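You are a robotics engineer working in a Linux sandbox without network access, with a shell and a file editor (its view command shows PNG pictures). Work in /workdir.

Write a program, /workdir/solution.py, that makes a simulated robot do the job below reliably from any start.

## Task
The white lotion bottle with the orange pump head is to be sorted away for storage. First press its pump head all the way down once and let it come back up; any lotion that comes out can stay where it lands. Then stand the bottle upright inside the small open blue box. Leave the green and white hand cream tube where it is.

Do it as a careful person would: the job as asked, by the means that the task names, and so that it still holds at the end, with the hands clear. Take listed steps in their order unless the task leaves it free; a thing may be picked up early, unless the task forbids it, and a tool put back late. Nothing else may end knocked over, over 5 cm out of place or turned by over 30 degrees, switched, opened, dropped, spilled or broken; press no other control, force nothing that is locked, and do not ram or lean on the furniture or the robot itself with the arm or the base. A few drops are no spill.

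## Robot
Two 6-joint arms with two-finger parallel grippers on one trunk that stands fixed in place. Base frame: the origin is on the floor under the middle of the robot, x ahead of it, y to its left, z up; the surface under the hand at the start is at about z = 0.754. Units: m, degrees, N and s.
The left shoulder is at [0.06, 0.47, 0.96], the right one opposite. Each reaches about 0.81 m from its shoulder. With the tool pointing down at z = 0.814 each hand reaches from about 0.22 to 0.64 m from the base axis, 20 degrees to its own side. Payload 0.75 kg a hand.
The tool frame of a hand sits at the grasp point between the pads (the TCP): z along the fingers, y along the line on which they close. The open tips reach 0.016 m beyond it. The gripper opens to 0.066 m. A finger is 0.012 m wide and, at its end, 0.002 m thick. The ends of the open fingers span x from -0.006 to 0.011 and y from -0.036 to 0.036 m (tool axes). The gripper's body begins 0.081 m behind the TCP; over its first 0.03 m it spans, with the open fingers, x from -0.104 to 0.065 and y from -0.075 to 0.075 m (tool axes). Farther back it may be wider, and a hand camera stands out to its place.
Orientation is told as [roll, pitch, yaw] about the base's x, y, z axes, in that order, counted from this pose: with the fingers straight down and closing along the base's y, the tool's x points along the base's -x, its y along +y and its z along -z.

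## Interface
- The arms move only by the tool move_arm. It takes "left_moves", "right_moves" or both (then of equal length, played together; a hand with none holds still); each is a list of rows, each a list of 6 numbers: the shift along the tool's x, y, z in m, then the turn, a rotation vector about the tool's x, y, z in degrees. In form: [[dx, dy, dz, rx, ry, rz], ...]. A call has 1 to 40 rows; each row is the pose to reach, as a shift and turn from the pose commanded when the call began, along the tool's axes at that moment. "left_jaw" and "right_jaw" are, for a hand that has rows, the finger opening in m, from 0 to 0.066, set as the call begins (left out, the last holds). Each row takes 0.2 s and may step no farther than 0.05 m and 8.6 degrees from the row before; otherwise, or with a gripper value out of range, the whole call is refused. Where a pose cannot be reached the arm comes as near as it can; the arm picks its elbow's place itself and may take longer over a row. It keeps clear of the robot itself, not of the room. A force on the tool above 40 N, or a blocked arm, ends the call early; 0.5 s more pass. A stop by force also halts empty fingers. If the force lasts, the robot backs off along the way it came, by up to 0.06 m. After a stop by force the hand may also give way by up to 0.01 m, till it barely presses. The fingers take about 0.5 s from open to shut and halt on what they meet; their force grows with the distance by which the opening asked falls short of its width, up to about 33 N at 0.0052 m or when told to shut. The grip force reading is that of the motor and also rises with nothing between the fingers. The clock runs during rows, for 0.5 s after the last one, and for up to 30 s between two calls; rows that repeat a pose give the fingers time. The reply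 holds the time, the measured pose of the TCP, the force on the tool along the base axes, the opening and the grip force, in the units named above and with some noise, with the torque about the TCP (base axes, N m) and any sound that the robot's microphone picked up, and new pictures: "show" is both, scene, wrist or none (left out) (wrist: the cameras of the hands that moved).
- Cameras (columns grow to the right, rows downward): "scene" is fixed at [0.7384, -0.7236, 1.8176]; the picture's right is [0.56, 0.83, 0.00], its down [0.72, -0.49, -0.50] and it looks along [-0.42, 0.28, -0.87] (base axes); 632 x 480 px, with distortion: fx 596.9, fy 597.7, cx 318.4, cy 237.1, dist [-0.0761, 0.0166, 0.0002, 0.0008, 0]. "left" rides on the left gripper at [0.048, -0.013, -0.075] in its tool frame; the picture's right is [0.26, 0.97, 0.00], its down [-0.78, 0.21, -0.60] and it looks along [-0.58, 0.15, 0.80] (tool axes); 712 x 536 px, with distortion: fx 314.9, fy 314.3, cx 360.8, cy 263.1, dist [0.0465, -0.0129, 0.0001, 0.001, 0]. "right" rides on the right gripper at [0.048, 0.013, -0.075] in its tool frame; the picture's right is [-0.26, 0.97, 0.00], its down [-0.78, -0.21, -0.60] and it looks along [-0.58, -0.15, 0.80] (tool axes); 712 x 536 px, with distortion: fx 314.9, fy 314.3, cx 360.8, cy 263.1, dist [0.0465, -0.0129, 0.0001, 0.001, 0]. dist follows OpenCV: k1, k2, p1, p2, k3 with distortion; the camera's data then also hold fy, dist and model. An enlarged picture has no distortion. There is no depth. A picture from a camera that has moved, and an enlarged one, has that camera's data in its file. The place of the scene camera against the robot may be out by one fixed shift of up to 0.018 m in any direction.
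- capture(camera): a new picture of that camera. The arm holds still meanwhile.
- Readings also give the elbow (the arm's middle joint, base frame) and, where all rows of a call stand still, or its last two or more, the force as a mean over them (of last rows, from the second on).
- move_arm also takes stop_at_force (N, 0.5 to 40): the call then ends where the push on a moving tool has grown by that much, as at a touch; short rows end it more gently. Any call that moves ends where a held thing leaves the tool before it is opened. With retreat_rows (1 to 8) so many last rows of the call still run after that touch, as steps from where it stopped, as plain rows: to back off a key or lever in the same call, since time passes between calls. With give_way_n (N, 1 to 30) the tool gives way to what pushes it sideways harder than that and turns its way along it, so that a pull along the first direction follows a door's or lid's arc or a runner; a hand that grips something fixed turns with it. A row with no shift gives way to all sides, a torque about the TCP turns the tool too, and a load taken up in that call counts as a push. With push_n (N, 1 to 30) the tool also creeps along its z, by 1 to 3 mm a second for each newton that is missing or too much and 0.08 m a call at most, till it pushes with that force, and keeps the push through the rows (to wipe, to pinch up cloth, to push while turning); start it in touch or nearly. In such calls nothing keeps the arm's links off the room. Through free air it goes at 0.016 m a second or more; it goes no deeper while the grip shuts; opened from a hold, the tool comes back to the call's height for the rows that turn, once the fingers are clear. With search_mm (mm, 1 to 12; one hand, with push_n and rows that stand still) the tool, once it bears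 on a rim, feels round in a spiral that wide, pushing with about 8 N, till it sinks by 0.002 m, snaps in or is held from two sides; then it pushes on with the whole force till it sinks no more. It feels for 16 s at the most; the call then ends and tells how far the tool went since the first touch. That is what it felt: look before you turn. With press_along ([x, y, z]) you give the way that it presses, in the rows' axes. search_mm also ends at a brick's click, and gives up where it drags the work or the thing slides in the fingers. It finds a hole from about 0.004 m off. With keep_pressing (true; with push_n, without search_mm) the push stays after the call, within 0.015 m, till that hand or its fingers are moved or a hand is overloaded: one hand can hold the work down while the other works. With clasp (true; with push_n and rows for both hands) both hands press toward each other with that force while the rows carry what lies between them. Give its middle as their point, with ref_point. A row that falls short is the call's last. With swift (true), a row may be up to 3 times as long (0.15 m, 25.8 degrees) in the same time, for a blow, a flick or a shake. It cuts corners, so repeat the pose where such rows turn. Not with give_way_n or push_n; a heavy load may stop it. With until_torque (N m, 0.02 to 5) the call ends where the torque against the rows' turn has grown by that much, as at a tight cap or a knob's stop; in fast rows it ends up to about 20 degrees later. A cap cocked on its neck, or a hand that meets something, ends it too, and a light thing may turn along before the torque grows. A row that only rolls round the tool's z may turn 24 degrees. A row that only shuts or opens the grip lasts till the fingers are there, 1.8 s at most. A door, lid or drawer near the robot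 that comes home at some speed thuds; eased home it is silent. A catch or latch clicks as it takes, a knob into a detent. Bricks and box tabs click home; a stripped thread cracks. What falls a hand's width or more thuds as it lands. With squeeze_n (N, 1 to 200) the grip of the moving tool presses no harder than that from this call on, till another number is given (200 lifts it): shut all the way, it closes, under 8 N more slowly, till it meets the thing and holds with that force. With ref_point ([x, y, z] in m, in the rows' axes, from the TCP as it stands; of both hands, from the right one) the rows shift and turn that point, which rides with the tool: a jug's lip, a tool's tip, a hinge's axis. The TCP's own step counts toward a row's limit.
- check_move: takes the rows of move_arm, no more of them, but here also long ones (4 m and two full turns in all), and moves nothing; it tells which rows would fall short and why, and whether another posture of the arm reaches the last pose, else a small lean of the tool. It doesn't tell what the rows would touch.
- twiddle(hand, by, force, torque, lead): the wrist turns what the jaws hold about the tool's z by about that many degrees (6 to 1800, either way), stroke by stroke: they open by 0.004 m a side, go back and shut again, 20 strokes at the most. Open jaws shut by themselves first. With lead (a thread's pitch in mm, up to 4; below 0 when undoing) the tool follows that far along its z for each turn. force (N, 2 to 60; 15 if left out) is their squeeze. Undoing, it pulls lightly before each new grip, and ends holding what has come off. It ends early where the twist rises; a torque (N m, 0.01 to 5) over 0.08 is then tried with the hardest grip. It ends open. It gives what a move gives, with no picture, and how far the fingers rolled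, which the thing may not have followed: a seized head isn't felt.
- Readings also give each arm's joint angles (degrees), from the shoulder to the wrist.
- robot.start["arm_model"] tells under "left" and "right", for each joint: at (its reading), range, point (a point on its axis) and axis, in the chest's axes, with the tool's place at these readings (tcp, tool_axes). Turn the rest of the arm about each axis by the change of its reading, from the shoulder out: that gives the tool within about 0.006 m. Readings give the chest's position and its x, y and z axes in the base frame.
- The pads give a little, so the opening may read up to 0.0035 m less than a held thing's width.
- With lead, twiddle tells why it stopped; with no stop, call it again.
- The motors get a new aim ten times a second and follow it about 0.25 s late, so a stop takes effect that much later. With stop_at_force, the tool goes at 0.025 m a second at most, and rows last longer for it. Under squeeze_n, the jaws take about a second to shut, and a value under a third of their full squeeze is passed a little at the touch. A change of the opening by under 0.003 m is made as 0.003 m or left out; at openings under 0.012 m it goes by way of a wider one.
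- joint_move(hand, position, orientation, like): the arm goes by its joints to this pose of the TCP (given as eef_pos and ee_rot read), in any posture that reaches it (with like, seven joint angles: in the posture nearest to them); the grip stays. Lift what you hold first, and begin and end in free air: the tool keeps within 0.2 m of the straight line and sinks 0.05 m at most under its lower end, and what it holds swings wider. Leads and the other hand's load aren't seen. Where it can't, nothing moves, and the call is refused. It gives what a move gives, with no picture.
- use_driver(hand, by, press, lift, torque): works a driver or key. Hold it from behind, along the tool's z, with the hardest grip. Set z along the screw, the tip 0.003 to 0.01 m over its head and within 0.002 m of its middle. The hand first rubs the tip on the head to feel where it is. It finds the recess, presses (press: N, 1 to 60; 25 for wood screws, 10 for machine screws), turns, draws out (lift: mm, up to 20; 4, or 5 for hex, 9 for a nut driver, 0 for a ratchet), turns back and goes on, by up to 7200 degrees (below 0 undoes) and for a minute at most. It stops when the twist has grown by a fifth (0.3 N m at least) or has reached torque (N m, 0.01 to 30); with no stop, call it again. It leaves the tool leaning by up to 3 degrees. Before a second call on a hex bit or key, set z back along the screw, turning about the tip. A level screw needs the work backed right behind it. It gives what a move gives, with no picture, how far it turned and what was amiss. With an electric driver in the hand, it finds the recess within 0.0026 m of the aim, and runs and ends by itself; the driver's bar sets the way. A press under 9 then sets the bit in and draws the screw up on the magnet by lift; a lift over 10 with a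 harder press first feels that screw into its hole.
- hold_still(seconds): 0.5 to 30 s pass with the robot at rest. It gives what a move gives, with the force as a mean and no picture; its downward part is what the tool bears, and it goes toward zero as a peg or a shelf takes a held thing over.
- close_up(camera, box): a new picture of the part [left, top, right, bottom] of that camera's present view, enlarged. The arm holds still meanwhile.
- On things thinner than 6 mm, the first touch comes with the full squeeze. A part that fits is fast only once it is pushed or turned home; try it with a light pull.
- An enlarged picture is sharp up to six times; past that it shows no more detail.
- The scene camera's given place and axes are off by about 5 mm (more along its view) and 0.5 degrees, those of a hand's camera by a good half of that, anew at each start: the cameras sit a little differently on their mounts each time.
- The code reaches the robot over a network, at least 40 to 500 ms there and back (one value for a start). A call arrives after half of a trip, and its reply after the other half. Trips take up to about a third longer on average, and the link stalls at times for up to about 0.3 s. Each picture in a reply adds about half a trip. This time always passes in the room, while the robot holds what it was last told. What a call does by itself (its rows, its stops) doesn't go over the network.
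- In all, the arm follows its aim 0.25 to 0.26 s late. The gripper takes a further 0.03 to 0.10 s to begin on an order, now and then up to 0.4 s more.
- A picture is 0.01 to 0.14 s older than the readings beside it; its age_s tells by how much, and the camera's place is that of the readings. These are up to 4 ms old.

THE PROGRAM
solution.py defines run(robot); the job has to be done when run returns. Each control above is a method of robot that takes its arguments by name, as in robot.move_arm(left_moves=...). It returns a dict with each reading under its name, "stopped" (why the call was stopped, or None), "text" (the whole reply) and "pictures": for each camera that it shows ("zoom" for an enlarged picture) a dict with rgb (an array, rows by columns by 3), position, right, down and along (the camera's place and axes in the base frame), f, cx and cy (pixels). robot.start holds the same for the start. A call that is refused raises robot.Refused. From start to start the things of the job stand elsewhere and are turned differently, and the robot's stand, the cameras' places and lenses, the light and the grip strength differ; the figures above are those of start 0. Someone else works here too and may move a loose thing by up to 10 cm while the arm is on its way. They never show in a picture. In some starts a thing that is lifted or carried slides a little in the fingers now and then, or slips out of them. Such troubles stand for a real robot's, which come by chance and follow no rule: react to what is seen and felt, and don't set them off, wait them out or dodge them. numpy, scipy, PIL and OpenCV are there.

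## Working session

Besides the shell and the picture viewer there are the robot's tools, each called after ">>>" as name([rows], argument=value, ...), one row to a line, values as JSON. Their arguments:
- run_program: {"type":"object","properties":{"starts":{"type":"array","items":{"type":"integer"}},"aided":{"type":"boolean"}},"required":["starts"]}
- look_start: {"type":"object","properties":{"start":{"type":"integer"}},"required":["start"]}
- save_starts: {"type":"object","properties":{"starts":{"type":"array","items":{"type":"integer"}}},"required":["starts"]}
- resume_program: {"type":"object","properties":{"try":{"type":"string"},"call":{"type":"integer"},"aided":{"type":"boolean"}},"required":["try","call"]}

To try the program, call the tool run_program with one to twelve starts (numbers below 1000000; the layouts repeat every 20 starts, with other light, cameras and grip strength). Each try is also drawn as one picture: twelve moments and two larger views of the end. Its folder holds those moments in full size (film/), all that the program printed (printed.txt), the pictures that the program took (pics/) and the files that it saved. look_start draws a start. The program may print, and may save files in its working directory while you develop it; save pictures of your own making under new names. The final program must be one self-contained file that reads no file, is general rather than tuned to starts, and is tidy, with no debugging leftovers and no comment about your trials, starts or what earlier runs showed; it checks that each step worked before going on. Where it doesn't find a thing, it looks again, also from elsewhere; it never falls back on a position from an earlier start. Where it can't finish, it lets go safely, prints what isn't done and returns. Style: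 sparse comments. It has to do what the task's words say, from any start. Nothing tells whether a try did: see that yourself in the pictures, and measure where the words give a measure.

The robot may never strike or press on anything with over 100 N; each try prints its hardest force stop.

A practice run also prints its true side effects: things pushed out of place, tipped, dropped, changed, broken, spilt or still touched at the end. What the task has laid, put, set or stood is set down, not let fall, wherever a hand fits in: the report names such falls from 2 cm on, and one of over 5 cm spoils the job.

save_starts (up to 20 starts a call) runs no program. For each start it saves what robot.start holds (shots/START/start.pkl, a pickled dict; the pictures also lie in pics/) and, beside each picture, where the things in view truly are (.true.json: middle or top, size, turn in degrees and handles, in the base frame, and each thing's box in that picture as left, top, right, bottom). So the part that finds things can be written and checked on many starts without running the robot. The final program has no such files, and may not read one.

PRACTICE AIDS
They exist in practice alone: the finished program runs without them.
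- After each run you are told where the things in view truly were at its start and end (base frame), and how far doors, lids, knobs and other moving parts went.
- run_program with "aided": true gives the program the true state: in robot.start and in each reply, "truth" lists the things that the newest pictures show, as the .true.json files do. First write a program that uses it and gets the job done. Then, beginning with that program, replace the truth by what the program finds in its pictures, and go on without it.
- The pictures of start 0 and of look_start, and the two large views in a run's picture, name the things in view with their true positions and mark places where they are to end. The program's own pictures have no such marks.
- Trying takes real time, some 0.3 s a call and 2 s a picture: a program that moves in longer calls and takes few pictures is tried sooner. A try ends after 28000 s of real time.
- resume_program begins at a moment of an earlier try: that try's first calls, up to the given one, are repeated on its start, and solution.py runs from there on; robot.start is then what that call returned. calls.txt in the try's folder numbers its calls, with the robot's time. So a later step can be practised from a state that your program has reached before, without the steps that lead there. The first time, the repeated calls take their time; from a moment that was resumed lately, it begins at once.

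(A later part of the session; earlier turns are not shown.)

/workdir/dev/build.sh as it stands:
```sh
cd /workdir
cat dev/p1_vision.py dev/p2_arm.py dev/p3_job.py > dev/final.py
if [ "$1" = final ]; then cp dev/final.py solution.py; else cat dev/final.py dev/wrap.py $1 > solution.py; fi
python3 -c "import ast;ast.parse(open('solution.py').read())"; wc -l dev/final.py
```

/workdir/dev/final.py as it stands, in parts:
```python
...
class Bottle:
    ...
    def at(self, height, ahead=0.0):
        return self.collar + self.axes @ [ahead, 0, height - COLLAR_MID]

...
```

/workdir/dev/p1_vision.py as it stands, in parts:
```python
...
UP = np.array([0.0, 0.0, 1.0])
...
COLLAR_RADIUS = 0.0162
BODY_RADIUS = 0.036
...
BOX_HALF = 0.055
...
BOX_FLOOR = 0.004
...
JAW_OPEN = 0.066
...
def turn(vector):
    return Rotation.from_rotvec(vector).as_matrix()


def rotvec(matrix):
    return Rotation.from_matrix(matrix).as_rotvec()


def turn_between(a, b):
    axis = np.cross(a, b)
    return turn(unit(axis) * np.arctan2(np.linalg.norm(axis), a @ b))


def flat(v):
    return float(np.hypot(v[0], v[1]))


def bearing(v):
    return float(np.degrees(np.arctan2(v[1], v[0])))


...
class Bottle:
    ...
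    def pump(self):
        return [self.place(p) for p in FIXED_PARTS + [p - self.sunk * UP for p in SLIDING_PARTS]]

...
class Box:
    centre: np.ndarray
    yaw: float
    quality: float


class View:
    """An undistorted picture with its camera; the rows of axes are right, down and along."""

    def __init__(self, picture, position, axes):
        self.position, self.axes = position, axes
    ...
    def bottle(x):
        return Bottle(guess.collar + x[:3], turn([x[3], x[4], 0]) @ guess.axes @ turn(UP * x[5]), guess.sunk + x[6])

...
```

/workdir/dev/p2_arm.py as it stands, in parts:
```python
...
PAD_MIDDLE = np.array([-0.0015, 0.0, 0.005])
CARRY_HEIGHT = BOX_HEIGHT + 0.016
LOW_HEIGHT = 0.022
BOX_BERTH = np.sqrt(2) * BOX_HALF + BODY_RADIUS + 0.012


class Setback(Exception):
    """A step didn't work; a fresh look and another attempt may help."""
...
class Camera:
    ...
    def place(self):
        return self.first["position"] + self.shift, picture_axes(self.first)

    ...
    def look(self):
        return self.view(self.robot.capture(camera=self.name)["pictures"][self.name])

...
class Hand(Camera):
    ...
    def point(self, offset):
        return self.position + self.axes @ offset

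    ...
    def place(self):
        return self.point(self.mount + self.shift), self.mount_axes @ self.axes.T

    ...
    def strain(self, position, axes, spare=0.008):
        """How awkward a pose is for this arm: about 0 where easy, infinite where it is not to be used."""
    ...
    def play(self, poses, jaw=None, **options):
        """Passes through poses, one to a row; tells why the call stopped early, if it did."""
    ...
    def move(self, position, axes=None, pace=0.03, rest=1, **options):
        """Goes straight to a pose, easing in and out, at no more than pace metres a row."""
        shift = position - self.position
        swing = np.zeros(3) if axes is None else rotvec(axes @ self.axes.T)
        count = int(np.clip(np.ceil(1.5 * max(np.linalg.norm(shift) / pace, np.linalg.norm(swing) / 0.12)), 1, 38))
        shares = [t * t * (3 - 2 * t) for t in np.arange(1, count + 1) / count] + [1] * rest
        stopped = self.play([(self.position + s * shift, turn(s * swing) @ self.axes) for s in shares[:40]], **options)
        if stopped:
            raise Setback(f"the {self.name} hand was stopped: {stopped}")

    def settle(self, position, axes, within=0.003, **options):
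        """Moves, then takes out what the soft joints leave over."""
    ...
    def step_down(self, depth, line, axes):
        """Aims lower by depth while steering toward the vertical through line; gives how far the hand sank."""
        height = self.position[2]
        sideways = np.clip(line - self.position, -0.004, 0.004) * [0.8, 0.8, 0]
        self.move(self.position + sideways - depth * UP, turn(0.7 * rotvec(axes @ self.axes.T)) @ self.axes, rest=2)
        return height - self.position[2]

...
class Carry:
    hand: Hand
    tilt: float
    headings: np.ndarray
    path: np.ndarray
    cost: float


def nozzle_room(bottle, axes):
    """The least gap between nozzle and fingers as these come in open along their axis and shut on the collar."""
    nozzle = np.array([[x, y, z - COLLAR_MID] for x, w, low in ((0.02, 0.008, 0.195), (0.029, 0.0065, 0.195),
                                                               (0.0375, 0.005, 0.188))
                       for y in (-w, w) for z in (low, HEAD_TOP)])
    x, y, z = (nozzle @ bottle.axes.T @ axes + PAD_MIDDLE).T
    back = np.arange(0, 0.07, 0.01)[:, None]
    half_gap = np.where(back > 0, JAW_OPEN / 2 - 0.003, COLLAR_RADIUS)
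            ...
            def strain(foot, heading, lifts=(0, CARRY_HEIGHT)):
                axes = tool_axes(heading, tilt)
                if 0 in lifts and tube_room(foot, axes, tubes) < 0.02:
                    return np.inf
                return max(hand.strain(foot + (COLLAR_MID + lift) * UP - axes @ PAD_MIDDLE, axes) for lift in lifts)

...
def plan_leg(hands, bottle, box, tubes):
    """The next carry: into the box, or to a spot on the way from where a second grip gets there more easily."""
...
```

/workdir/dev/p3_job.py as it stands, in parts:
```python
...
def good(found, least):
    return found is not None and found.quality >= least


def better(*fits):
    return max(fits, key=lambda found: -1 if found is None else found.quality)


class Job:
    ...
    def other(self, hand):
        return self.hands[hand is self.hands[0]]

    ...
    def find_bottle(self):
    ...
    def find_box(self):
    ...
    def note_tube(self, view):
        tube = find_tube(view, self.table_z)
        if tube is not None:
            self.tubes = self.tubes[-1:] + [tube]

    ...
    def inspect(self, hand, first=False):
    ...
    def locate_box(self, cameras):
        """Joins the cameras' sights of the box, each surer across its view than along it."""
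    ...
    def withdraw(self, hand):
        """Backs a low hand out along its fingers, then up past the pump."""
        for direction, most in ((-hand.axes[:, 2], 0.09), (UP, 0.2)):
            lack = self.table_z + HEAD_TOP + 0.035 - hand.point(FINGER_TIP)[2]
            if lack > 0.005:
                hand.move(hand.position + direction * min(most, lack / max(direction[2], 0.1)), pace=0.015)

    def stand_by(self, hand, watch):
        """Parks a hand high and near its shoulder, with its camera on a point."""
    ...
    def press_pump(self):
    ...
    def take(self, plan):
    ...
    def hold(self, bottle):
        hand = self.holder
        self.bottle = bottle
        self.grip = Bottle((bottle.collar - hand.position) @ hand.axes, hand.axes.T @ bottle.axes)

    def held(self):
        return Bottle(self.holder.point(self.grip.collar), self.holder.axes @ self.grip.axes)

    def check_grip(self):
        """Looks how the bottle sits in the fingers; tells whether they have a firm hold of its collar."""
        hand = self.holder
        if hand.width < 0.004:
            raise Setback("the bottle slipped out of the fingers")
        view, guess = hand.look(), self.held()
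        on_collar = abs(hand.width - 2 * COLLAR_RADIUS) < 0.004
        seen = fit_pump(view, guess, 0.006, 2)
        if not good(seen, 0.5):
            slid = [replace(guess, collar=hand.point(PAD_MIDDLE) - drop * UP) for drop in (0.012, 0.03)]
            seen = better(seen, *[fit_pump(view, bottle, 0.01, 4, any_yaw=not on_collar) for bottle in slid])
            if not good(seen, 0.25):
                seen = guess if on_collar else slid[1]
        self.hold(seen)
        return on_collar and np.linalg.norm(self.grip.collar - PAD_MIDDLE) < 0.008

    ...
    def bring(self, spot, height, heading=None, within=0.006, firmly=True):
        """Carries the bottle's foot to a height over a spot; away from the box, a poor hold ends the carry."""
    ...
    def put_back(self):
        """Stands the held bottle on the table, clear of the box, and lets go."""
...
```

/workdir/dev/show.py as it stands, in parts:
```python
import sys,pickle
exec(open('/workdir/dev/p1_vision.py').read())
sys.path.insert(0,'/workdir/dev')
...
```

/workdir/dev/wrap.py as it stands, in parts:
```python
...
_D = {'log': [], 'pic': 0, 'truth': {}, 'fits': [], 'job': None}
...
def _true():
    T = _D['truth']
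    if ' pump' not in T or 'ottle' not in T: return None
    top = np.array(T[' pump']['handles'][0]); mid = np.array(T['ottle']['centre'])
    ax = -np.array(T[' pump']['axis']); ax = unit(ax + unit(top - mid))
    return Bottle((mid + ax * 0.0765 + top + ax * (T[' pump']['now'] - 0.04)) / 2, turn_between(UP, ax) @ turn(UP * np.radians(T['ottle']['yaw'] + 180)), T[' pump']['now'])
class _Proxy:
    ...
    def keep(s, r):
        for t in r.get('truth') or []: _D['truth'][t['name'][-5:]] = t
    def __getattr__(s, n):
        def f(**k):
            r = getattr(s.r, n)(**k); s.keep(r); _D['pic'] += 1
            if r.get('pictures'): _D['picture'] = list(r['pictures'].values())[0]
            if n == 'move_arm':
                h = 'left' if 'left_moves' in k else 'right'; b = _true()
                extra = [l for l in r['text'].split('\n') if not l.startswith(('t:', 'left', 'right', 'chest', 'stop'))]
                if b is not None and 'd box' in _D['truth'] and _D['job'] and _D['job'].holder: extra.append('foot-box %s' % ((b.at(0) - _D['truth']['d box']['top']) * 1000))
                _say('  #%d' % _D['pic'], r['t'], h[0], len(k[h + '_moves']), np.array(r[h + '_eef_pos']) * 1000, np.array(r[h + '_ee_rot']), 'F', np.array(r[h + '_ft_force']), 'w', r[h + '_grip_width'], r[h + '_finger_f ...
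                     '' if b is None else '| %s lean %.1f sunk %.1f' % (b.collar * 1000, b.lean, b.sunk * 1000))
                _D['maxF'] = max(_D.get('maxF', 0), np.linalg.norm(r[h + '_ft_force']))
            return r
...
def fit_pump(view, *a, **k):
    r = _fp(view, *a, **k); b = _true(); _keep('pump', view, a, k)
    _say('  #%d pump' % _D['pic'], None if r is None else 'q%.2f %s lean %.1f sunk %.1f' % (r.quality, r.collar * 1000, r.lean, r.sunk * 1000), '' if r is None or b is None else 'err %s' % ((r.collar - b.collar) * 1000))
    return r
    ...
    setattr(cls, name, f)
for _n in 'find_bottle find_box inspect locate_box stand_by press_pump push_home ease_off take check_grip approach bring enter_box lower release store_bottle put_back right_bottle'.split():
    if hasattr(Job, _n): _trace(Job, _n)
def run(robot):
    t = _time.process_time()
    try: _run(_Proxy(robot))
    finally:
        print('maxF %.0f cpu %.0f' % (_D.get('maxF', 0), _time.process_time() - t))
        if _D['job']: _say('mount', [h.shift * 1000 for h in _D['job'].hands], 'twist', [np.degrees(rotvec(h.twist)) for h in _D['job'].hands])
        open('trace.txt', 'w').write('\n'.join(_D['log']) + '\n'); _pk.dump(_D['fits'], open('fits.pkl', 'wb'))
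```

View /workdir/runs/010_start5/film.png

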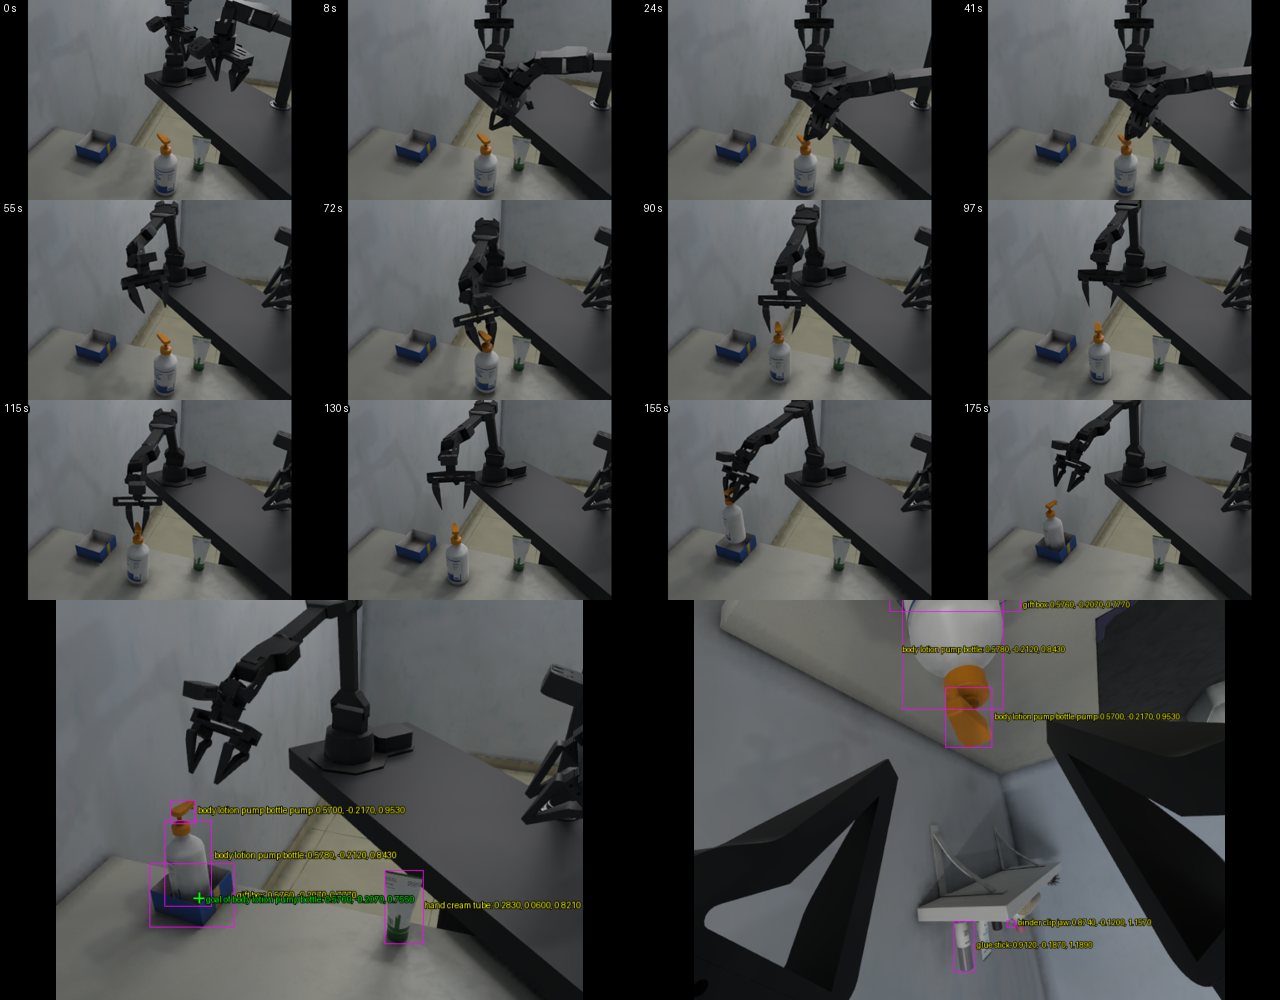

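```bash
cd /workdir; cat > dev/x1.py <<'E'

def _run(robot):
    job = Job(robot); job.find_bottle(); job.find_box(); job.note_tube(job.scene.look())
    plan, final = plan_leg(job.hands, job.bottle, job.box, job.tubes)
    job.stand_by(job.other(plan.hand), plan.path[-1])
    job.take(plan); h = plan.hand
    job.bring(job.origin, 0.012, within=0.005)
    def rel(): return (_true().collar - h.position)[2] * 1000
    r0 = rel()
    for n in (200, 200, 200, 16, 16, 12, 12, 9, 9, 7, 7, 5, 5, 4, 3, 2):
        p, a = h.position, h.axes
        rows = [(p + d, a) for d in np.array([[0, 0, .02], [0, 0, 0], [0.02, 0, 0], [0, 0, 0], [0, 0.02, 0], [0, 0, 0], [0, 0, 0]])]
        st = h.play(rows, squeeze_n=n)
        print(n, h.width, '%.1f' % (rel() - r0), 'foot %.0f' % (_true().at(0)[2] * 1000), 'lean %.1f' % _true().lean, (st or '')[:60])
        if abs(rel() - r0) > 14: break
    job.put_back()
E
sh dev/build.sh dev/x1.py
```

```text
1039 dev/final.py
```

>>> run_program(starts=[41,0,5], aided=true)

```text
start 41: the program crashed; ended at 78 s after 52 calls; force stops 0; side effects: none; picture: runs/011_start41/film.png
truly, at the start (base frame, m): body lotion pump bottle pump middle [0.365, 0.04, 0.947], slid to -0.0 (shut 0.0, open 0.013); body lotion pump bottle middle [0.359, 0.048, 0.838], turned 128.0 degrees; card box top [0.549, 0.0, 0.753], turned -25.0 degrees; hand cream tube middle [0.305, 0.154, 0.819], turned -51.0 degrees; gift box middle [0.549, 0.0, 0.775], turned -25.0 degrees
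truly, at the end (base frame, m): body lotion pump bottle pump middle [0.366, 0.045, 0.947], slid to -0.0 (shut 0.0, open 0.013); body lotion pump bottle middle [0.364, 0.054, 0.838], turned 105.0 degrees; card box top [0.549, 0.0, 0.753], turned -25.0 degrees; hand cream tube middle [0.305, 0.154, 0.819], turned -51.0 degrees; gift box middle [0.549, 0.0, 0.775], turned -25.0 degrees
truly, parts that move: body lotion pump bottle pump slides from 0 (shut) to 13 (open) mm: -0 at the start, -0 to 1.2 on the way, -0 at the end
200 0.0322 0.0 foot 771 lean 0.8 
200 0.0322 -0.3 foot 770 lean 0.9 
200 0.0322 -0.2 foot 771 lean 1.2 
16 0.0322 0.1 foot 769 lean 0.8 
16 0.0322 0.0 foot 772 lean 1.3 
12 0.0322 -0.2 foot 769 lean 0.9 
12 0.0322 -0.1 foot 771 lean 1.2 
9 0.0324 -0.3 foot 771 lean 0.8 
9 0.0324 0.0 foot 769 lean 0.6 
7 0.0324 -0.2 foot 769 lean 0.5 
7 0.0324 -0.2 foot 770 lean 0.8 
5 0.0324 -2.2 foot 766 lean 1.2 
5 0.0324 -2.6 foot 765 lean 0.9 
4 0.0324 -3.8 foot 765 lean 1.1 
3 0.0324 -4.6 foot 765 lean 0.9 
2 0.0225 -36.3 foot 749 lean 0.3 stopped in row 3 (left hand): the held thing left the tool; 
maxF 18 cpu 2
Traceback (most recent call last):
  File "solution.py", line 1102, in run
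    try: _run(_Proxy(robot))
         ~~~~^^^^^^^^^^^^^^^
  File "solution.py", line 1122, in _run
    job.put_back()
    ~~~~~~~~~~~~^^
  File "solution.py", line 1089, in f
    try: r = g(s, *a, **k)
             ~^^^^^^^^^^^^
  File "solution.py", line 992, in put_back
    self.lower(np.r_[spot[:2], self.table_z])
    ~~~~~~~~~~^^^^^^^^^^^^^^^^^^^^^^^^^^^^^^^
  File "solution.py", line 1089, in f
    try: r = g(s, *a, **k)
             ~^^^^^^^^^^^^
  File "solution.py", line 960, in lower
    if hand.step_down(step, position, axes) > 0.3 * step:
       ~~~~~~~~~~~~~~^^^^^^^^^^^^^^^^^^^^^^
  File "solution.py", line 539, in step_down
    self.move(self.position + sideways - depth * UP, turn(0.7 * rotvec(axes @ self.axes.T)) @ self.axes, rest=2)
    ~~~~~~~~~^^^^^^^^^^^^^^^^^^^^^^^^^^^^^^^^^^^^^^^^^^^^^^^^^^^^^^^^^^^^^^^^^^^^^^^^^^^^^^^^^^^^^^^^^^^^^^^^^^^
  File "solution.py", line 522, in move
    raise Setback(f"the {self.name} hand was stopped: {stopped}")
<run_path>.Setback: the left hand was stopped: stopped in row 3 (left hand): the held thing left the tool; the commanded pose is now the measured one

start 0: the program crashed; ended at 61 s after 45 calls; force stops 0; side effects: none; picture: runs/011_start0/film.png
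truly, at the start (base frame, m): body lotion pump bottle pump middle [0.505, -0.424, 0.953], slid to -0.0 (shut 0.0, open 0.013); body lotion pump bottle middle [0.495, -0.426, 0.843], turned -169.0 degrees; card box top [0.347, -0.655, 0.758], turned 174.0 degrees; hand cream tube middle [0.453, -0.199, 0.824], turned -92.0 degrees
truly, at the end (base frame, m): body lotion pump bottle pump middle [0.504, -0.424, 0.953], slid to -0.0 (shut 0.0, open 0.013); body lotion pump bottle middle [0.495, -0.426, 0.843], turned -173.0 degrees; card box top [0.347, -0.655, 0.758], turned 174.0 degrees; hand cream tube middle [0.453, -0.199, 0.824], turned -92.0 degrees; gift box middle [0.347, -0.655, 0.78], turned 174.0 degrees; binder clip middle [0.629, -0.733, 1.152], turned -12.0 degrees; binder clip jaw middle [0.628, -0.74, 1.161], turned to -0.0 degrees (shut 0.0, open 40.0)
truly, parts that move: body lotion pump bottle pump slides from 0 (shut) to 13 (open) mm: -0 at the start, -0 to 1.9 on the way, -0 at the end; binder clip jaw turns from 0 (shut) to 40 (open) degrees: -0 at the start, -0 to -0 on the way, -0 at the end
200 0.032 -0.4 foot 765 lean 0.5 
200 0.032 -0.1 foot 768 lean 0.9 
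200 0.0315 -6.1 foot 760 lean 0.8 
16 0.0318 -6.1 foot 759 lean 0.5 
16 0.0318 -6.0 foot 759 lean 0.8 
12 0.0318 -6.1 foot 761 lean 0.8 
12 0.0318 -5.8 foot 761 lean 0.8 
9 0.0318 -5.8 foot 763 lean 0.9 
9 0.0318 -5.9 foot 760 lean 1.1 
7 0.032 -6.2 foot 760 lean 1.2 
7 0.032 -6.1 foot 760 lean 1.9 
5 0.032 -6.1 foot 763 lean 1.4 
5 0.032 -6.3 foot 760 lean 1.2 
4 0.0198 -25.5 foot 754 lean 0.5 stopped in row 4 (right hand): the held thing left the tool;
maxF 19 cpu 2
Traceback (most recent call last):
  File "solution.py", line 1102, in run
    try: _run(_Proxy(robot))
         ~~~~^^^^^^^^^^^^^^^
  File "solution.py", line 1122, in _run
    job.put_back()
    ~~~~~~~~~~~~^^
  File "solution.py", line 1089, in f
    try: r = g(s, *a, **k)
             ~^^^^^^^^^^^^
  File "solution.py", line 992, in put_back
    self.lower(np.r_[spot[:2], self.table_z])
    ~~~~~~~~~~^^^^^^^^^^^^^^^^^^^^^^^^^^^^^^^
  File "solution.py", line 1089, in f
    try: r = g(s, *a, **k)
             ~^^^^^^^^^^^^
  File "solution.py", line 960, in lower
    if hand.step_down(step, position, axes) > 0.3 * step:
       ~~~~~~~~~~~~~~^^^^^^^^^^^^^^^^^^^^^^
  File "solution.py", line 539, in step_down
    self.move(self.position + sideways - depth * UP, turn(0.7 * rotvec(axes @ self.axes.T)) @ self.axes, rest=2)
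    ~~~~~~~~~^^^^^^^^^^^^^^^^^^^^^^^^^^^^^^^^^^^^^^^^^^^^^^^^^^^^^^^^^^^^^^^^^^^^^^^^^^^^^^^^^^^^^^^^^^^^^^^^^^^
  File "solution.py", line 522, in move
    raise Setback(f"the {self.name} hand was stopped: {stopped}")
<run_path>.Setback: the right hand was stopped: stopped in row 3 (right hand): the held thing left the tool; the commanded pose is now the measured one

start 5: the program crashed; ended at 67 s after 52 calls; force stops 0; side effects: none; picture: runs/011_start5/film.png
truly, at the start (base frame, m): body lotion pump bottle pump middle [0.435, 0.071, 0.949], slid to -0.0 (shut 0.0, open 0.013); body lotion pump bottle middle [0.434, 0.081, 0.839], turned 97.0 degrees; card box top [0.576, -0.207, 0.755], turned -141.0 degrees; hand cream tube middle [0.283, 0.06, 0.821], turned -47.0 degrees
truly, at the end (base frame, m): body lotion pump bottle pump middle [0.447, 0.062, 0.949], slid to -0.0 (shut 0.0, open 0.013); body lotion pump bottle middle [0.442, 0.07, 0.839], turned 126.0 degrees; card box top [0.576, -0.207, 0.755], turned -141.0 degrees; hand cream tube middle [0.283, 0.06, 0.821], turned -47.0 degrees; gift box middle [0.576, -0.207, 0.777], turned -141.0 degrees
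truly, parts that move: body lotion pump bottle pump slides from 0 (shut) to 13 (open) mm: -0 at the start, -0 to 1.7 on the way, -0 at the end
200 0.0323 0.7 foot 777 lean 0.8 
200 0.0323 0.5 foot 778 lean 0.8 
200 0.0323 0.4 foot 779 lean 0.9 
16 0.0324 0.4 foot 779 lean 0.8 
16 0.0324 0.4 foot 778 lean 0.8 
12 0.0325 0.6 foot 780 lean 1.2 
12 0.0325 0.6 foot 777 lean 0.9 
9 0.0325 0.4 foot 775 lean 0.8 
9 0.0325 0.4 foot 775 lean 0.8 
7 0.0325 0.8 foot 779 lean 0.8 
7 0.0325 0.2 foot 777 lean 0.8 
5 0.0325 0.1 foot 780 lean 1.1 
5 0.0325 -0.0 foot 776 lean 1.1 
4 0.0325 -0.3 foot 777 lean 0.5 
3 0.0234 -39.0 foot 751 lean 1.1 
maxF 20 cpu 3
Traceback (most recent call last):
  File "solution.py", line 1102, in run
    try: _run(_Proxy(robot))
         ~~~~^^^^^^^^^^^^^^^
  File "solution.py", line 1122, in _run
    job.put_back()
    ~~~~~~~~~~~~^^
  File "solution.py", line 1089, in f
    try: r = g(s, *a, **k)
             ~^^^^^^^^^^^^
  File "solution.py", line 992, in put_back
    self.lower(np.r_[spot[:2], self.table_z])
    ~~~~~~~~~~^^^^^^^^^^^^^^^^^^^^^^^^^^^^^^^
  File "solution.py", line 1089, in f
    try: r = g(s, *a, **k)
             ~^^^^^^^^^^^^
  File "solution.py", line 960, in lower
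    if hand.step_down(step, position, axes) > 0.3 * step:
       ~~~~~~~~~~~~~~^^^^^^^^^^^^^^^^^^^^^^
  File "solution.py", line 539, in step_down
    self.move(self.position + sideways - depth * UP, turn(0.7 * rotvec(axes @ self.axes.T)) @ self.axes, rest=2)
    ~~~~~~~~~^^^^^^^^^^^^^^^^^^^^^^^^^^^^^^^^^^^^^^^^^^^^^^^^^^^^^^^^^^^^^^^^^^^^^^^^^^^^^^^^^^^^^^^^^^^^^^^^^^^
  File "solution.py", line 522, in move
    raise Setback(f"the {self.name} hand was stopped: {stopped}")
<run_path>.Setback: the left hand was stopped: stopped in row 3 (left hand): the held thing left the tool; the commanded pose is now the measured one
```

```bash
cd /workdir; python3 - <<'E'
p='/workdir/dev/p1_vision.py'; s=open(p).read()
s=s.replace('''    yaw: float
    quality: float
''','''    yaw: float
    quality: float

    def gap(self, foot):
        """The room between the walls and a bottle that stands at foot."""
        beyond = np.abs((foot - self.centre) @ turn(self.yaw * UP)) - BOX_HALF
        return flat(np.maximum(beyond, 0)) - BODY_RADIUS
''')
open(p,'w').write(s)
p='/workdir/dev/p2_arm.py'; s=open(p).read()
s=s.replace("BOX_BERTH = np.sqrt(2) * BOX_HALF + BODY_RADIUS + 0.012\n","LOAD_SAG = 0.022\n").replace("LOW_HEIGHT = 0.022","LOW_HEIGHT = 0.02")
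s=s.replace("        if stopped:\n","        if stopped and \"left the tool\" not in stopped:\n")
open(p,'w').write(s)

p='/workdir/dev/p3_job.py'; s=open(p).read()
a=s.index("    def check_grip(")
s=s[:a]+'''    def on_collar(self):
        return abs(self.holder.width - 2 * COLLAR_RADIUS) < 0.004

    def check_grip(self):
        """Looks how the bottle sits in the fingers; tells whether they have a firm hold of its collar."""
        hand = self.holder
        if hand.width < 0.004:
            raise Setback("the bottle slipped out of the fingers")
        view, guess = hand.look(), self.held()
        seen = fit_pump(view, guess, 0.006, 1.5)
        if not good(seen, 0.5):
            slid = [replace(guess, collar=hand.point(PAD_MIDDLE) - drop * UP) for drop in (0.012, 0.03)]
            seen = better(seen, *[fit_pump(view, bottle, 0.01, 4, any_yaw=not self.on_collar()) for bottle in slid])
            if not good(seen, 0.25):
                seen = guess if self.on_collar() else slid[1]
        self.hold(seen)
        return self.on_collar() and np.linalg.norm(self.grip.collar - PAD_MIDDLE) < 0.0065

    def pose_for(self, foot, heading=None):
        """The tool's pose that holds the bottle upright with its foot at a place."""
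        axes = turn_between(self.held().axes[:, 2], UP) @ self.holder.axes
        if heading is not None:
            axes = turn(np.radians(heading + 90 - bearing(axes[:, 1])) * UP) @ axes
        return foot - axes @ self.grip.at(0), axes

    def bring(self, spot, height, heading=None, within=0.006, firmly=True):
        """Carries the bottle's foot to a height over a spot; beside the box, a poor hold ends the carry."""
        hand, foot = self.holder, np.r_[spot[:2], self.table_z + height]
        for _ in range(5 + int(flat(foot - self.bottle.at(0)) / STRIDE)):
            position, axes = self.pose_for(foot, heading)
            shift = position - hand.position
            share = min(1.0, STRIDE / (flat(shift) + 1e-9)) if shift[2] < 0.012 or flat(shift) < 0.025 else 0.0
            hand.move(hand.position + shift * [share, share, 1], turn(share * rotvec(axes @ hand.axes.T)) @ hand.axes,
                      pace=0.016)
            if not self.check_grip() and firmly and self.box.gap(self.bottle.at(0)) > 0.012:
                raise Setback("the bottle has slid in the fingers")
            if np.linalg.norm(self.bottle.at(0) - foot) < within and self.bottle.lean < 500 * within:
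                return
        if np.linalg.norm(self.bottle.at(0) - foot) > within + 0.008:
            raise Setback("the arm doesn't get the bottle there")

    def carry(self, plan, final):
        """Carries the bottle low over the table, to the path's end or till the box is near."""
        hand = plan.hand
        hand.move(hand.position + (LOAD_SAG + LOW_HEIGHT / 2) * UP, pace=0.012)
        if not self.check_grip():
            raise Setback("the bottle has slid in the fingers")
        self.bring(self.origin, LOW_HEIGHT, within=0.009)
        length = np.linalg.norm(np.diff(plan.path, axis=0), axis=1).sum()
        shares = np.linspace(0, 1, 40)
        last = max([share for share in shares if self.box.gap(plan.at(share)[0]) > 0.035], default=0)
        for share in np.linspace(0, last, int(np.ceil(last * length / STRIDE)) + 1)[1:]:
            foot, heading = plan.at(share)
            if self.locate_box([self.scene]) and self.box.gap(foot) < 0.02:
                break
            self.bring(foot, LOW_HEIGHT, heading, within=0.014)
        if final:
            self.enter_box()
        elif not self.lower(self.bottle.at(0), 0):
            raise Setback("the bottle came down on something")

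    def enter_box(self):
        hand = self.holder
        for _ in range(8):
            if not self.locate_box([self.other(hand), self.scene]):
                raise Setback("the box isn't where it was")
            spot, foot = self.box.centre, self.bottle.at(0)
            if flat(spot - foot) < 0.009:
                if self.lower(spot, BOX_FLOOR):
                    return
            elif hand.strain(*self.pose_for(spot + CARRY_HEIGHT * UP, hand.heading(spot)), spare=0) == np.inf:
                raise Setback("the box is out of reach with this grip")
            if self.bottle.at(0)[2] < self.table_z + CARRY_HEIGHT - 0.008:
                self.bring(foot, CARRY_HEIGHT + 0.003, within=0.008)
            self.bring(spot, CARRY_HEIGHT, hand.heading(spot))
        raise Setback("the bottle doesn't go into the box")

    def lower(self, spot, height):
        """Lowers the bottle over a spot till something bears it; tells whether that was at the expected height."""
        hand, foot = self.holder, np.r_[spot[:2], self.table_z + height]
        free, blocked = 2.0, 0.0
        for _ in range(30):
            position, axes = self.pose_for(foot)
            left, width = hand.position[2] - position[2], hand.width
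            step = float(np.clip(left, 0.005, 0.016))
            if left < 0.003 and not self.on_collar():
                # Bearing down on the head would work the pump.
                if self.held().lean < 3:
                    break
                hand.step_down(0, position, axes)
                self.check_grip()
            elif hand.step_down(step, position, axes) > 0.3 * step:
                free, blocked = float(np.clip(hand.force[2], 0, free + 2)), 0.0
            else:
                blocked += step
                if hand.force[2] > free + 4 or blocked > 0.045:
                    break
            if abs(hand.width - width) > 0.002:
                self.check_grip()
        self.check_grip()
        return self.bottle.at(0)[2] < foot[2] + 0.016

    def release(self):
        hand, self.bottle = self.holder, self.held()
        position, axes = hand.position, hand.axes
        hand.move(position + 0.004 * UP, rest=3, jaw=JAW_OPEN)
        self.holder = None
        hand.settle(position - 0.02 * axes[:, 2], axes, 0.006, pace=0.01)
        self.withdraw(hand)

    def put_back(self):
        """Stands the held bottle on the table, clear of the box, and lets go."""
        try:
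            self.check_grip()
            spot = self.bottle.at(0)
            if self.box.gap(spot) < 0.008 and flat(spot - self.origin) > 0.02:
                self.bring(spot, CARRY_HEIGHT, within=0.01, firmly=False)
                self.bring(self.origin, CARRY_HEIGHT, self.holder.heading(self.origin), within=0.02, firmly=False)
        except Setback as setback:
            print("While putting the bottle back:", setback)
        try:
            if self.holder.width > 0.004:
                self.lower(self.held().at(0), 0)
        finally:
            self.release()

    def in_box(self):
        return flat(self.bottle.at(0) - self.box.centre) < BOX_HALF

    def store_bottle(self):
        if not self.locate_box([self.scene]):
            self.find_box()
        if not self.in_box():
            self.note_tube(self.scene.look())
            plan, final = plan_leg(self.hands, self.bottle, self.box, self.tubes)
            self.stand_by(self.other(plan.hand), plan.path[-1] + 0.12 * UP)
            self.take(plan)
            self.carry(plan, final)
            self.release()
            self.inspect(plan.hand, first=True)
            self.stand_by(plan.hand, self.bottle.collar)
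            if not self.locate_box([self.other(plan.hand), self.scene]):
                raise Setback("the box isn't where it was")
        self.stored = self.in_box()

    def let_go(self):
        if self.holder:
            self.put_back()
        for hand in self.hands:
            self.withdraw(hand)

    def work(self):
        for _ in range(16):
            try:
                self.let_go()
                self.find_bottle()
                if self.box is None:
                    self.find_box()
                if not self.pressed:
                    self.press_pump()
                self.store_bottle()
                if self.stored:
                    return
            except Setback as setback:
                print("Trying again:", setback)


def run(robot):
    job = Job(robot)
    for step in (job.work, job.let_go):
        try:
            step()
        except (GiveUp, Setback, robot.Refused) as trouble:
            print("Stopping:", trouble)
    if not job.pressed:
        print("Not done: the pump hasn't been pressed all the way down.")
    if not job.stored:
        print("Not done: the bottle doesn't stand in the blue box.")
'''
open(p,'w').write(s)
p='/workdir/dev/p2_arm.py'; s=open(p).read()
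s=s.replace("LOAD_SAG = 0.022\n","LOAD_SAG = 0.022\nSTRIDE = 0.055\n")
s=s.replace('''    cost: float


def nozzle_room''','''    cost: float

    def at(self, share):
        """The foot's place and the tool's heading, part of the way along."""
        *foot, heading = [np.interp(share, np.linspace(0, 1, len(values)), values)
                          for values in (*self.path.T, self.headings)]
        return np.array(foot), heading


def nozzle_room''')
open(p,'w').write(s)
p='/workdir/dev/wrap.py'; s=open(p).read()
s=s.replace("approach bring","carry bring")
s=s.replace("""                _D['maxF'] = max(""","""                if b is not None: _D.setdefault('hist', []).append((b.sunk, b.lean, _D['job'] is not None and _D['job'].pressed, (b.at(0) - _D['truth']['d box']['top']) * 1000 if 'd box' in _D['truth'] else np.full(3, 999)))
                _D['maxF'] = max(""")
s=s.replace("""        print('maxF %.0f cpu %.0f' % (_D.get('maxF', 0), _time.process_time() - t))""","""        H = _D.get('hist', []); e = ''
        if H:
            rim = [h[3][:2] for h in H if h[3][2] < 52 and flat(h[3]) < 40]
            e = 'presses %d presslean %.1f lean %.1f later sunk %.1f rim %s' % (sum(a[0] < 0.005 <= b[0] for a, b in zip(H, H[1:])), max([h[1] for h in H if h[0] > 0.0005 or not h[2]], default=0), max(h[1] for h in H),
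                 1000 * max([b[0] for a, b in zip(H, H[1:]) if a[2] and b[0] > a[0] + 1e-4], default=0), rim[0] if rim else None)
        print('maxF %.0f cpu %.0f' % (_D.get('maxF', 0), _time.process_time() - t), e)""")
s=s.replace("""        for t in r.get('truth') or []: _D['truth'][t['name'][-5:]] = t""","""        for t in r.get('truth') or []:
            _D['truth'][t['name'][-5:]] = t
            if t['name'] == 'gift box': _D['truth']['d box'] = {'top': list(np.array(t['centre']) - [0, 0, 0.022])}""")
open(p,'w').write(s)
E
sh dev/build.sh
```

```text
1080 dev/final.py
```

>>> run_program(starts=[2,3,4,6,7,8,9,10], aided=true)

```text
start 2: the program ran to its end; ended at 164 s after 160 calls; force stops 0; side effects: none; picture: runs/012_start2/film.png
truly, at the start (base frame, m): body lotion pump bottle pump middle [0.456, 0.13, 0.944], slid to -0.0 (shut 0.0, open 0.013); body lotion pump bottle middle [0.449, 0.137, 0.834], turned 134.0 degrees; card box top [0.548, -0.131, 0.749], turned -77.0 degrees; hand cream tube middle [0.311, 0.255, 0.815], turned -51.0 degrees; gift box middle [0.548, -0.131, 0.771], turned -77.0 degrees
truly, at the end (base frame, m): body lotion pump bottle pump middle [0.559, -0.134, 0.948], slid to -0.0 (shut 0.0, open 0.013); body lotion pump bottle middle [0.55, -0.13, 0.838], turned 154.0 degrees; card box top [0.548, -0.131, 0.75], turned -77.0 degrees; hand cream tube middle [0.311, 0.255, 0.815], turned -51.0 degrees
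truly, parts that move: body lotion pump bottle pump slides from 0 (shut) to 13 (open) mm: -0 at the start, -0 to 13 on the way, -0 at the end; binder clip jaw turns from 0 (shut) to 40 (open) degrees: -0 at the start, -0 to -0 on the way, -0 at the end
maxF 31 cpu 12 presses 1 presslean 1.1 lean 3.0 later sunk 0.0 rim [2.9 0.1]

start 3: the program ran to its end; ended at 180 s after 156 calls; force stops 0; side effects: none; picture: runs/012_start3/film.png
truly, at the start (base frame, m): body lotion pump bottle pump middle [0.411, 0.098, 0.951], slid to -0.0 (shut 0.0, open 0.013); body lotion pump bottle middle [0.415, 0.089, 0.841], turned -65.0 degrees; card box top [0.577, 0.01, 0.756], turned -128.0 degrees; clear tape middle [0.268, 0.721, 0.761]; white plastic pouch middle [0.221, 0.768, 0.759]
truly, at the end (base frame, m): body lotion pump bottle pump middle [0.589, 0.012, 0.955], slid to -0.0 (shut 0.0, open 0.013); body lotion pump bottle middle [0.597, 0.007, 0.845], turned -32.0 degrees; card box top [0.579, 0.009, 0.756], turned -129.0 degrees; hand cream tube middle [0.279, 0.253, 0.822], turned -44.0 degrees
truly, parts that move: body lotion pump bottle pump slides from 0 (shut) to 13 (open) mm: -0 at the start, -0 to 13 on the way, -0 at the end; binder clip jaw turns from 0 (shut) to 40 (open) degrees: -0 at the start, -0 to -0 on the way, -0 at the end
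Trying again: the bottle has slid in the fingers
maxF 30 cpu 11 presses 1 presslean 1.2 lean 12.2 later sunk 0.0 rim [21.7 -1.6]

start 4: the program ran to its end; ended at 191 s after 176 calls; force stops 0; side effects: none; picture: runs/012_start4/film.png
truly, at the start (base frame, m): body lotion pump bottle pump middle [0.469, 0.179, 0.949], slid to -0.0 (shut 0.0, open 0.013); body lotion pump bottle middle [0.478, 0.183, 0.839], turned 24.0 degrees; card box top [0.486, -0.056, 0.754], turned -102.0 degrees; hand cream tube middle [0.321, 0.26, 0.82], turned -44.0 degrees; gift box middle [0.486, -0.056, 0.776], turned -102.0 degrees
truly, at the end (base frame, m): body lotion pump bottle pump middle [0.483, -0.063, 0.953], slid to -0.0 (shut 0.0, open 0.013); body lotion pump bottle middle [0.488, -0.054, 0.843], turned 62.0 degrees; card box top [0.486, -0.056, 0.754], turned -102.0 degrees; hand cream tube middle [0.321, 0.26, 0.82], turned -44.0 degrees
truly, parts that move: body lotion pump bottle pump slides from 0 (shut) to 13 (open) mm: -0 at the start, -0 to 13 on the way, -0 at the end; binder clip jaw turns from 0 (shut) to 40 (open) degrees: -0 at the start, -0 to -0 on the way, -0 at the end
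Trying again: the bottle has slid in the fingers
maxF 31 cpu 11 presses 1 presslean 1.3 lean 2.9 later sunk 0.0 rim [5.8 4.7]

start 6: the program ran to its end; ended at 211 s after 195 calls; force stops 2, the hardest at 40 N; side effects: none; picture: runs/012_start6/film.png
truly, at the start (base frame, m): body lotion pump bottle pump middle [0.387, 0.109, 0.95], slid to -0.0 (shut 0.0, open 0.013); body lotion pump bottle middle [0.395, 0.115, 0.84], turned 40.0 degrees; card box top [0.495, -0.061, 0.755], turned -11.0 degrees; hand cream tube middle [0.27, 0.118, 0.821], turned -45.0 degrees; gift box middle [0.495, -0.061, 0.777], turned -11.0 degrees
truly, at the end (base frame, m): body lotion pump bottle pump middle [0.489, -0.066, 0.954], slid to -0.0 (shut 0.0, open 0.013); body lotion pump bottle middle [0.496, -0.059, 0.844], turned 45.0 degrees; card box top [0.495, -0.061, 0.755], turned -11.0 degrees; hand cream tube middle [0.27, 0.118, 0.821], turned -45.0 degrees
truly, parts that move: body lotion pump bottle pump slides from 0 (shut) to 13 (open) mm: -0 at the start, -0 to 13 on the way, -0 at the end; binder clip jaw turns from 0 (shut) to 40 (open) degrees: -0 at the start, -0 to -0 on the way, -0 at the end
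Trying again: the right hand was stopped: stopped in row 3 (right hand): the force on the tool passed its limit at 40 N (the readings are from after the stop); the commanded pose is now the measured one
Trying again: the right hand was stopped: stopped in row 3 (right hand): the force on the tool passed its limit at 40 N (the readings are from after the stop); the commanded pose is now the measured one
maxF 33 cpu 12 presses 1 presslean 1.8 lean 2.6 later sunk 0.0 rim [2.7 4.4]

start 7: the program ran to its end; ended at 111 s after 125 calls; force stops 0; side effects: none; picture: runs/012_start7/film.png
truly, at the start (base frame, m): body lotion pump bottle pump middle [0.46, -0.672, 0.957], slid to -0.0 (shut 0.0, open 0.013); body lotion pump bottle middle [0.47, -0.672, 0.847], turned 0.0 degrees; card box top [0.259, -0.87, 0.762], turned 108.0 degrees
truly, at the end (base frame, m): body lotion pump bottle pump middle [0.253, -0.863, 0.961], slid to -0.0 (shut 0.0, open 0.013); body lotion pump bottle middle [0.259, -0.871, 0.851], turned -53.0 degrees; gift box middle [0.259, -0.87, 0.784], turned 108.0 degrees
truly, parts that move: body lotion pump bottle pump slides from 0 (shut) to 13 (open) mm: -0 at the start, -0 to 13 on the way, -0 at the end; binder clip jaw turns from 0 (shut) to 40 (open) degrees: -0 at the start, -0 to -0 on the way, -0 at the end
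maxF 32 cpu 10 presses 1 presslean 1.4 lean 8.6 later sunk 0.0 rim [4.3 1.1]

start 8: the program ran to its end; ended at 138 s after 143 calls; force stops 0; side effects: none; picture: runs/012_start8/film.png
truly, at the start (base frame, m): body lotion pump bottle pump middle [0.599, -0.46, 0.958], slid to -0.0 (shut 0.0, open 0.013); body lotion pump bottle middle [0.589, -0.462, 0.848], turned -169.0 degrees; card box top [0.439, -0.735, 0.763], turned 83.0 degrees
truly, at the end (base frame, m): body lotion pump bottle pump middle [0.448, -0.74, 0.962], slid to -0.0 (shut 0.0, open 0.013); body lotion pump bottle middle [0.439, -0.736, 0.852], turned 156.0 degrees; gift box middle [0.439, -0.735, 0.786], turned 83.0 degrees
truly, parts that move: body lotion pump bottle pump slides from 0 (shut) to 13 (open) mm: -0 at the start, -0 to 13 on the way, -0 at the end; binder clip jaw turns from 0 (shut) to 40 (open) degrees: -0 at the start, -0 to -0 on the way, -0 at the end
Trying again: the bottle has slid in the fingers
maxF 25 cpu 9 presses 1 presslean 1.1 lean 2.2 later sunk 0.0 rim [-0.1 -2.7]

start 9: the program ran to its end; ended at 98 s after 109 calls; force stops 0; side effects: none; picture: runs/012_start9/film.png
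truly, at the start (base frame, m): body lotion pump bottle pump middle [0.446, 0.204, 0.949], slid to -0.0 (shut 0.0, open 0.013); body lotion pump bottle middle [0.456, 0.204, 0.84], turned 5.0 degrees; card box top [0.463, -0.057, 0.755], turned 87.0 degrees; hand cream tube middle [0.311, 0.217, 0.821], turned -46.0 degrees; gift box middle [0.463, -0.057, 0.777], turned 87.0 degrees
truly, at the end (base frame, m): body lotion pump bottle pump middle [0.453, -0.047, 0.953], slid to -0.0 (shut 0.0, open 0.013); body lotion pump bottle middle [0.459, -0.055, 0.844], turned -56.0 degrees; hand cream tube middle [0.311, 0.217, 0.821], turned -46.0 degrees
truly, parts that move: body lotion pump bottle pump slides from 0 (shut) to 13 (open) mm: -0 at the start, -0 to 13 on the way, -0 at the end; binder clip jaw turns from 0 (shut) to 40 (open) degrees: -0 at the start, -0 to -0 on the way, -0 at the end
maxF 33 cpu 9 presses 1 presslean 1.6 lean 3.6 later sunk 0.0 rim [-1.6 -4. ]

start 10: the program ran to its end; ended at 156 s after 145 calls; force stops 0; side effects: none; picture: runs/012_start10/film.png
truly, at the start (base frame, m): body lotion pump bottle pump middle [0.446, -0.013, 0.951], slid to -0.0 (shut 0.0, open 0.013); body lotion pump bottle middle [0.441, -0.005, 0.841], turned 122.0 degrees; card box top [0.566, -0.087, 0.756], turned -49.0 degrees; hand cream tube middle [0.275, 0.088, 0.822], turned -51.0 degrees
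truly, at the end (base frame, m): body lotion pump bottle pump middle [0.576, -0.091, 0.955], slid to -0.0 (shut 0.0, open 0.013); body lotion pump bottle middle [0.567, -0.086, 0.845], turned 156.0 degrees; card box top [0.566, -0.087, 0.757], turned -49.0 degrees; hand cream tube middle [0.275, 0.088, 0.822], turned -51.0 degrees
truly, parts that move: body lotion pump bottle pump slides from 0 (shut) to 13 (open) mm: -0 at the start, -0 to 13 on the way, -0 at the end; binder clip jaw turns from 0 (shut) to 40 (open) degrees: -0 at the start, -0 to -0 on the way, -0 at the end
Trying again: the bottle slipped out of the fingers
While putting the bottle back: the bottle slipped out of the fingers
maxF 30 cpu 10 presses 1 presslean 0.8 lean 2.7 later sunk 0.0 rim [-4.9  0.1]
```

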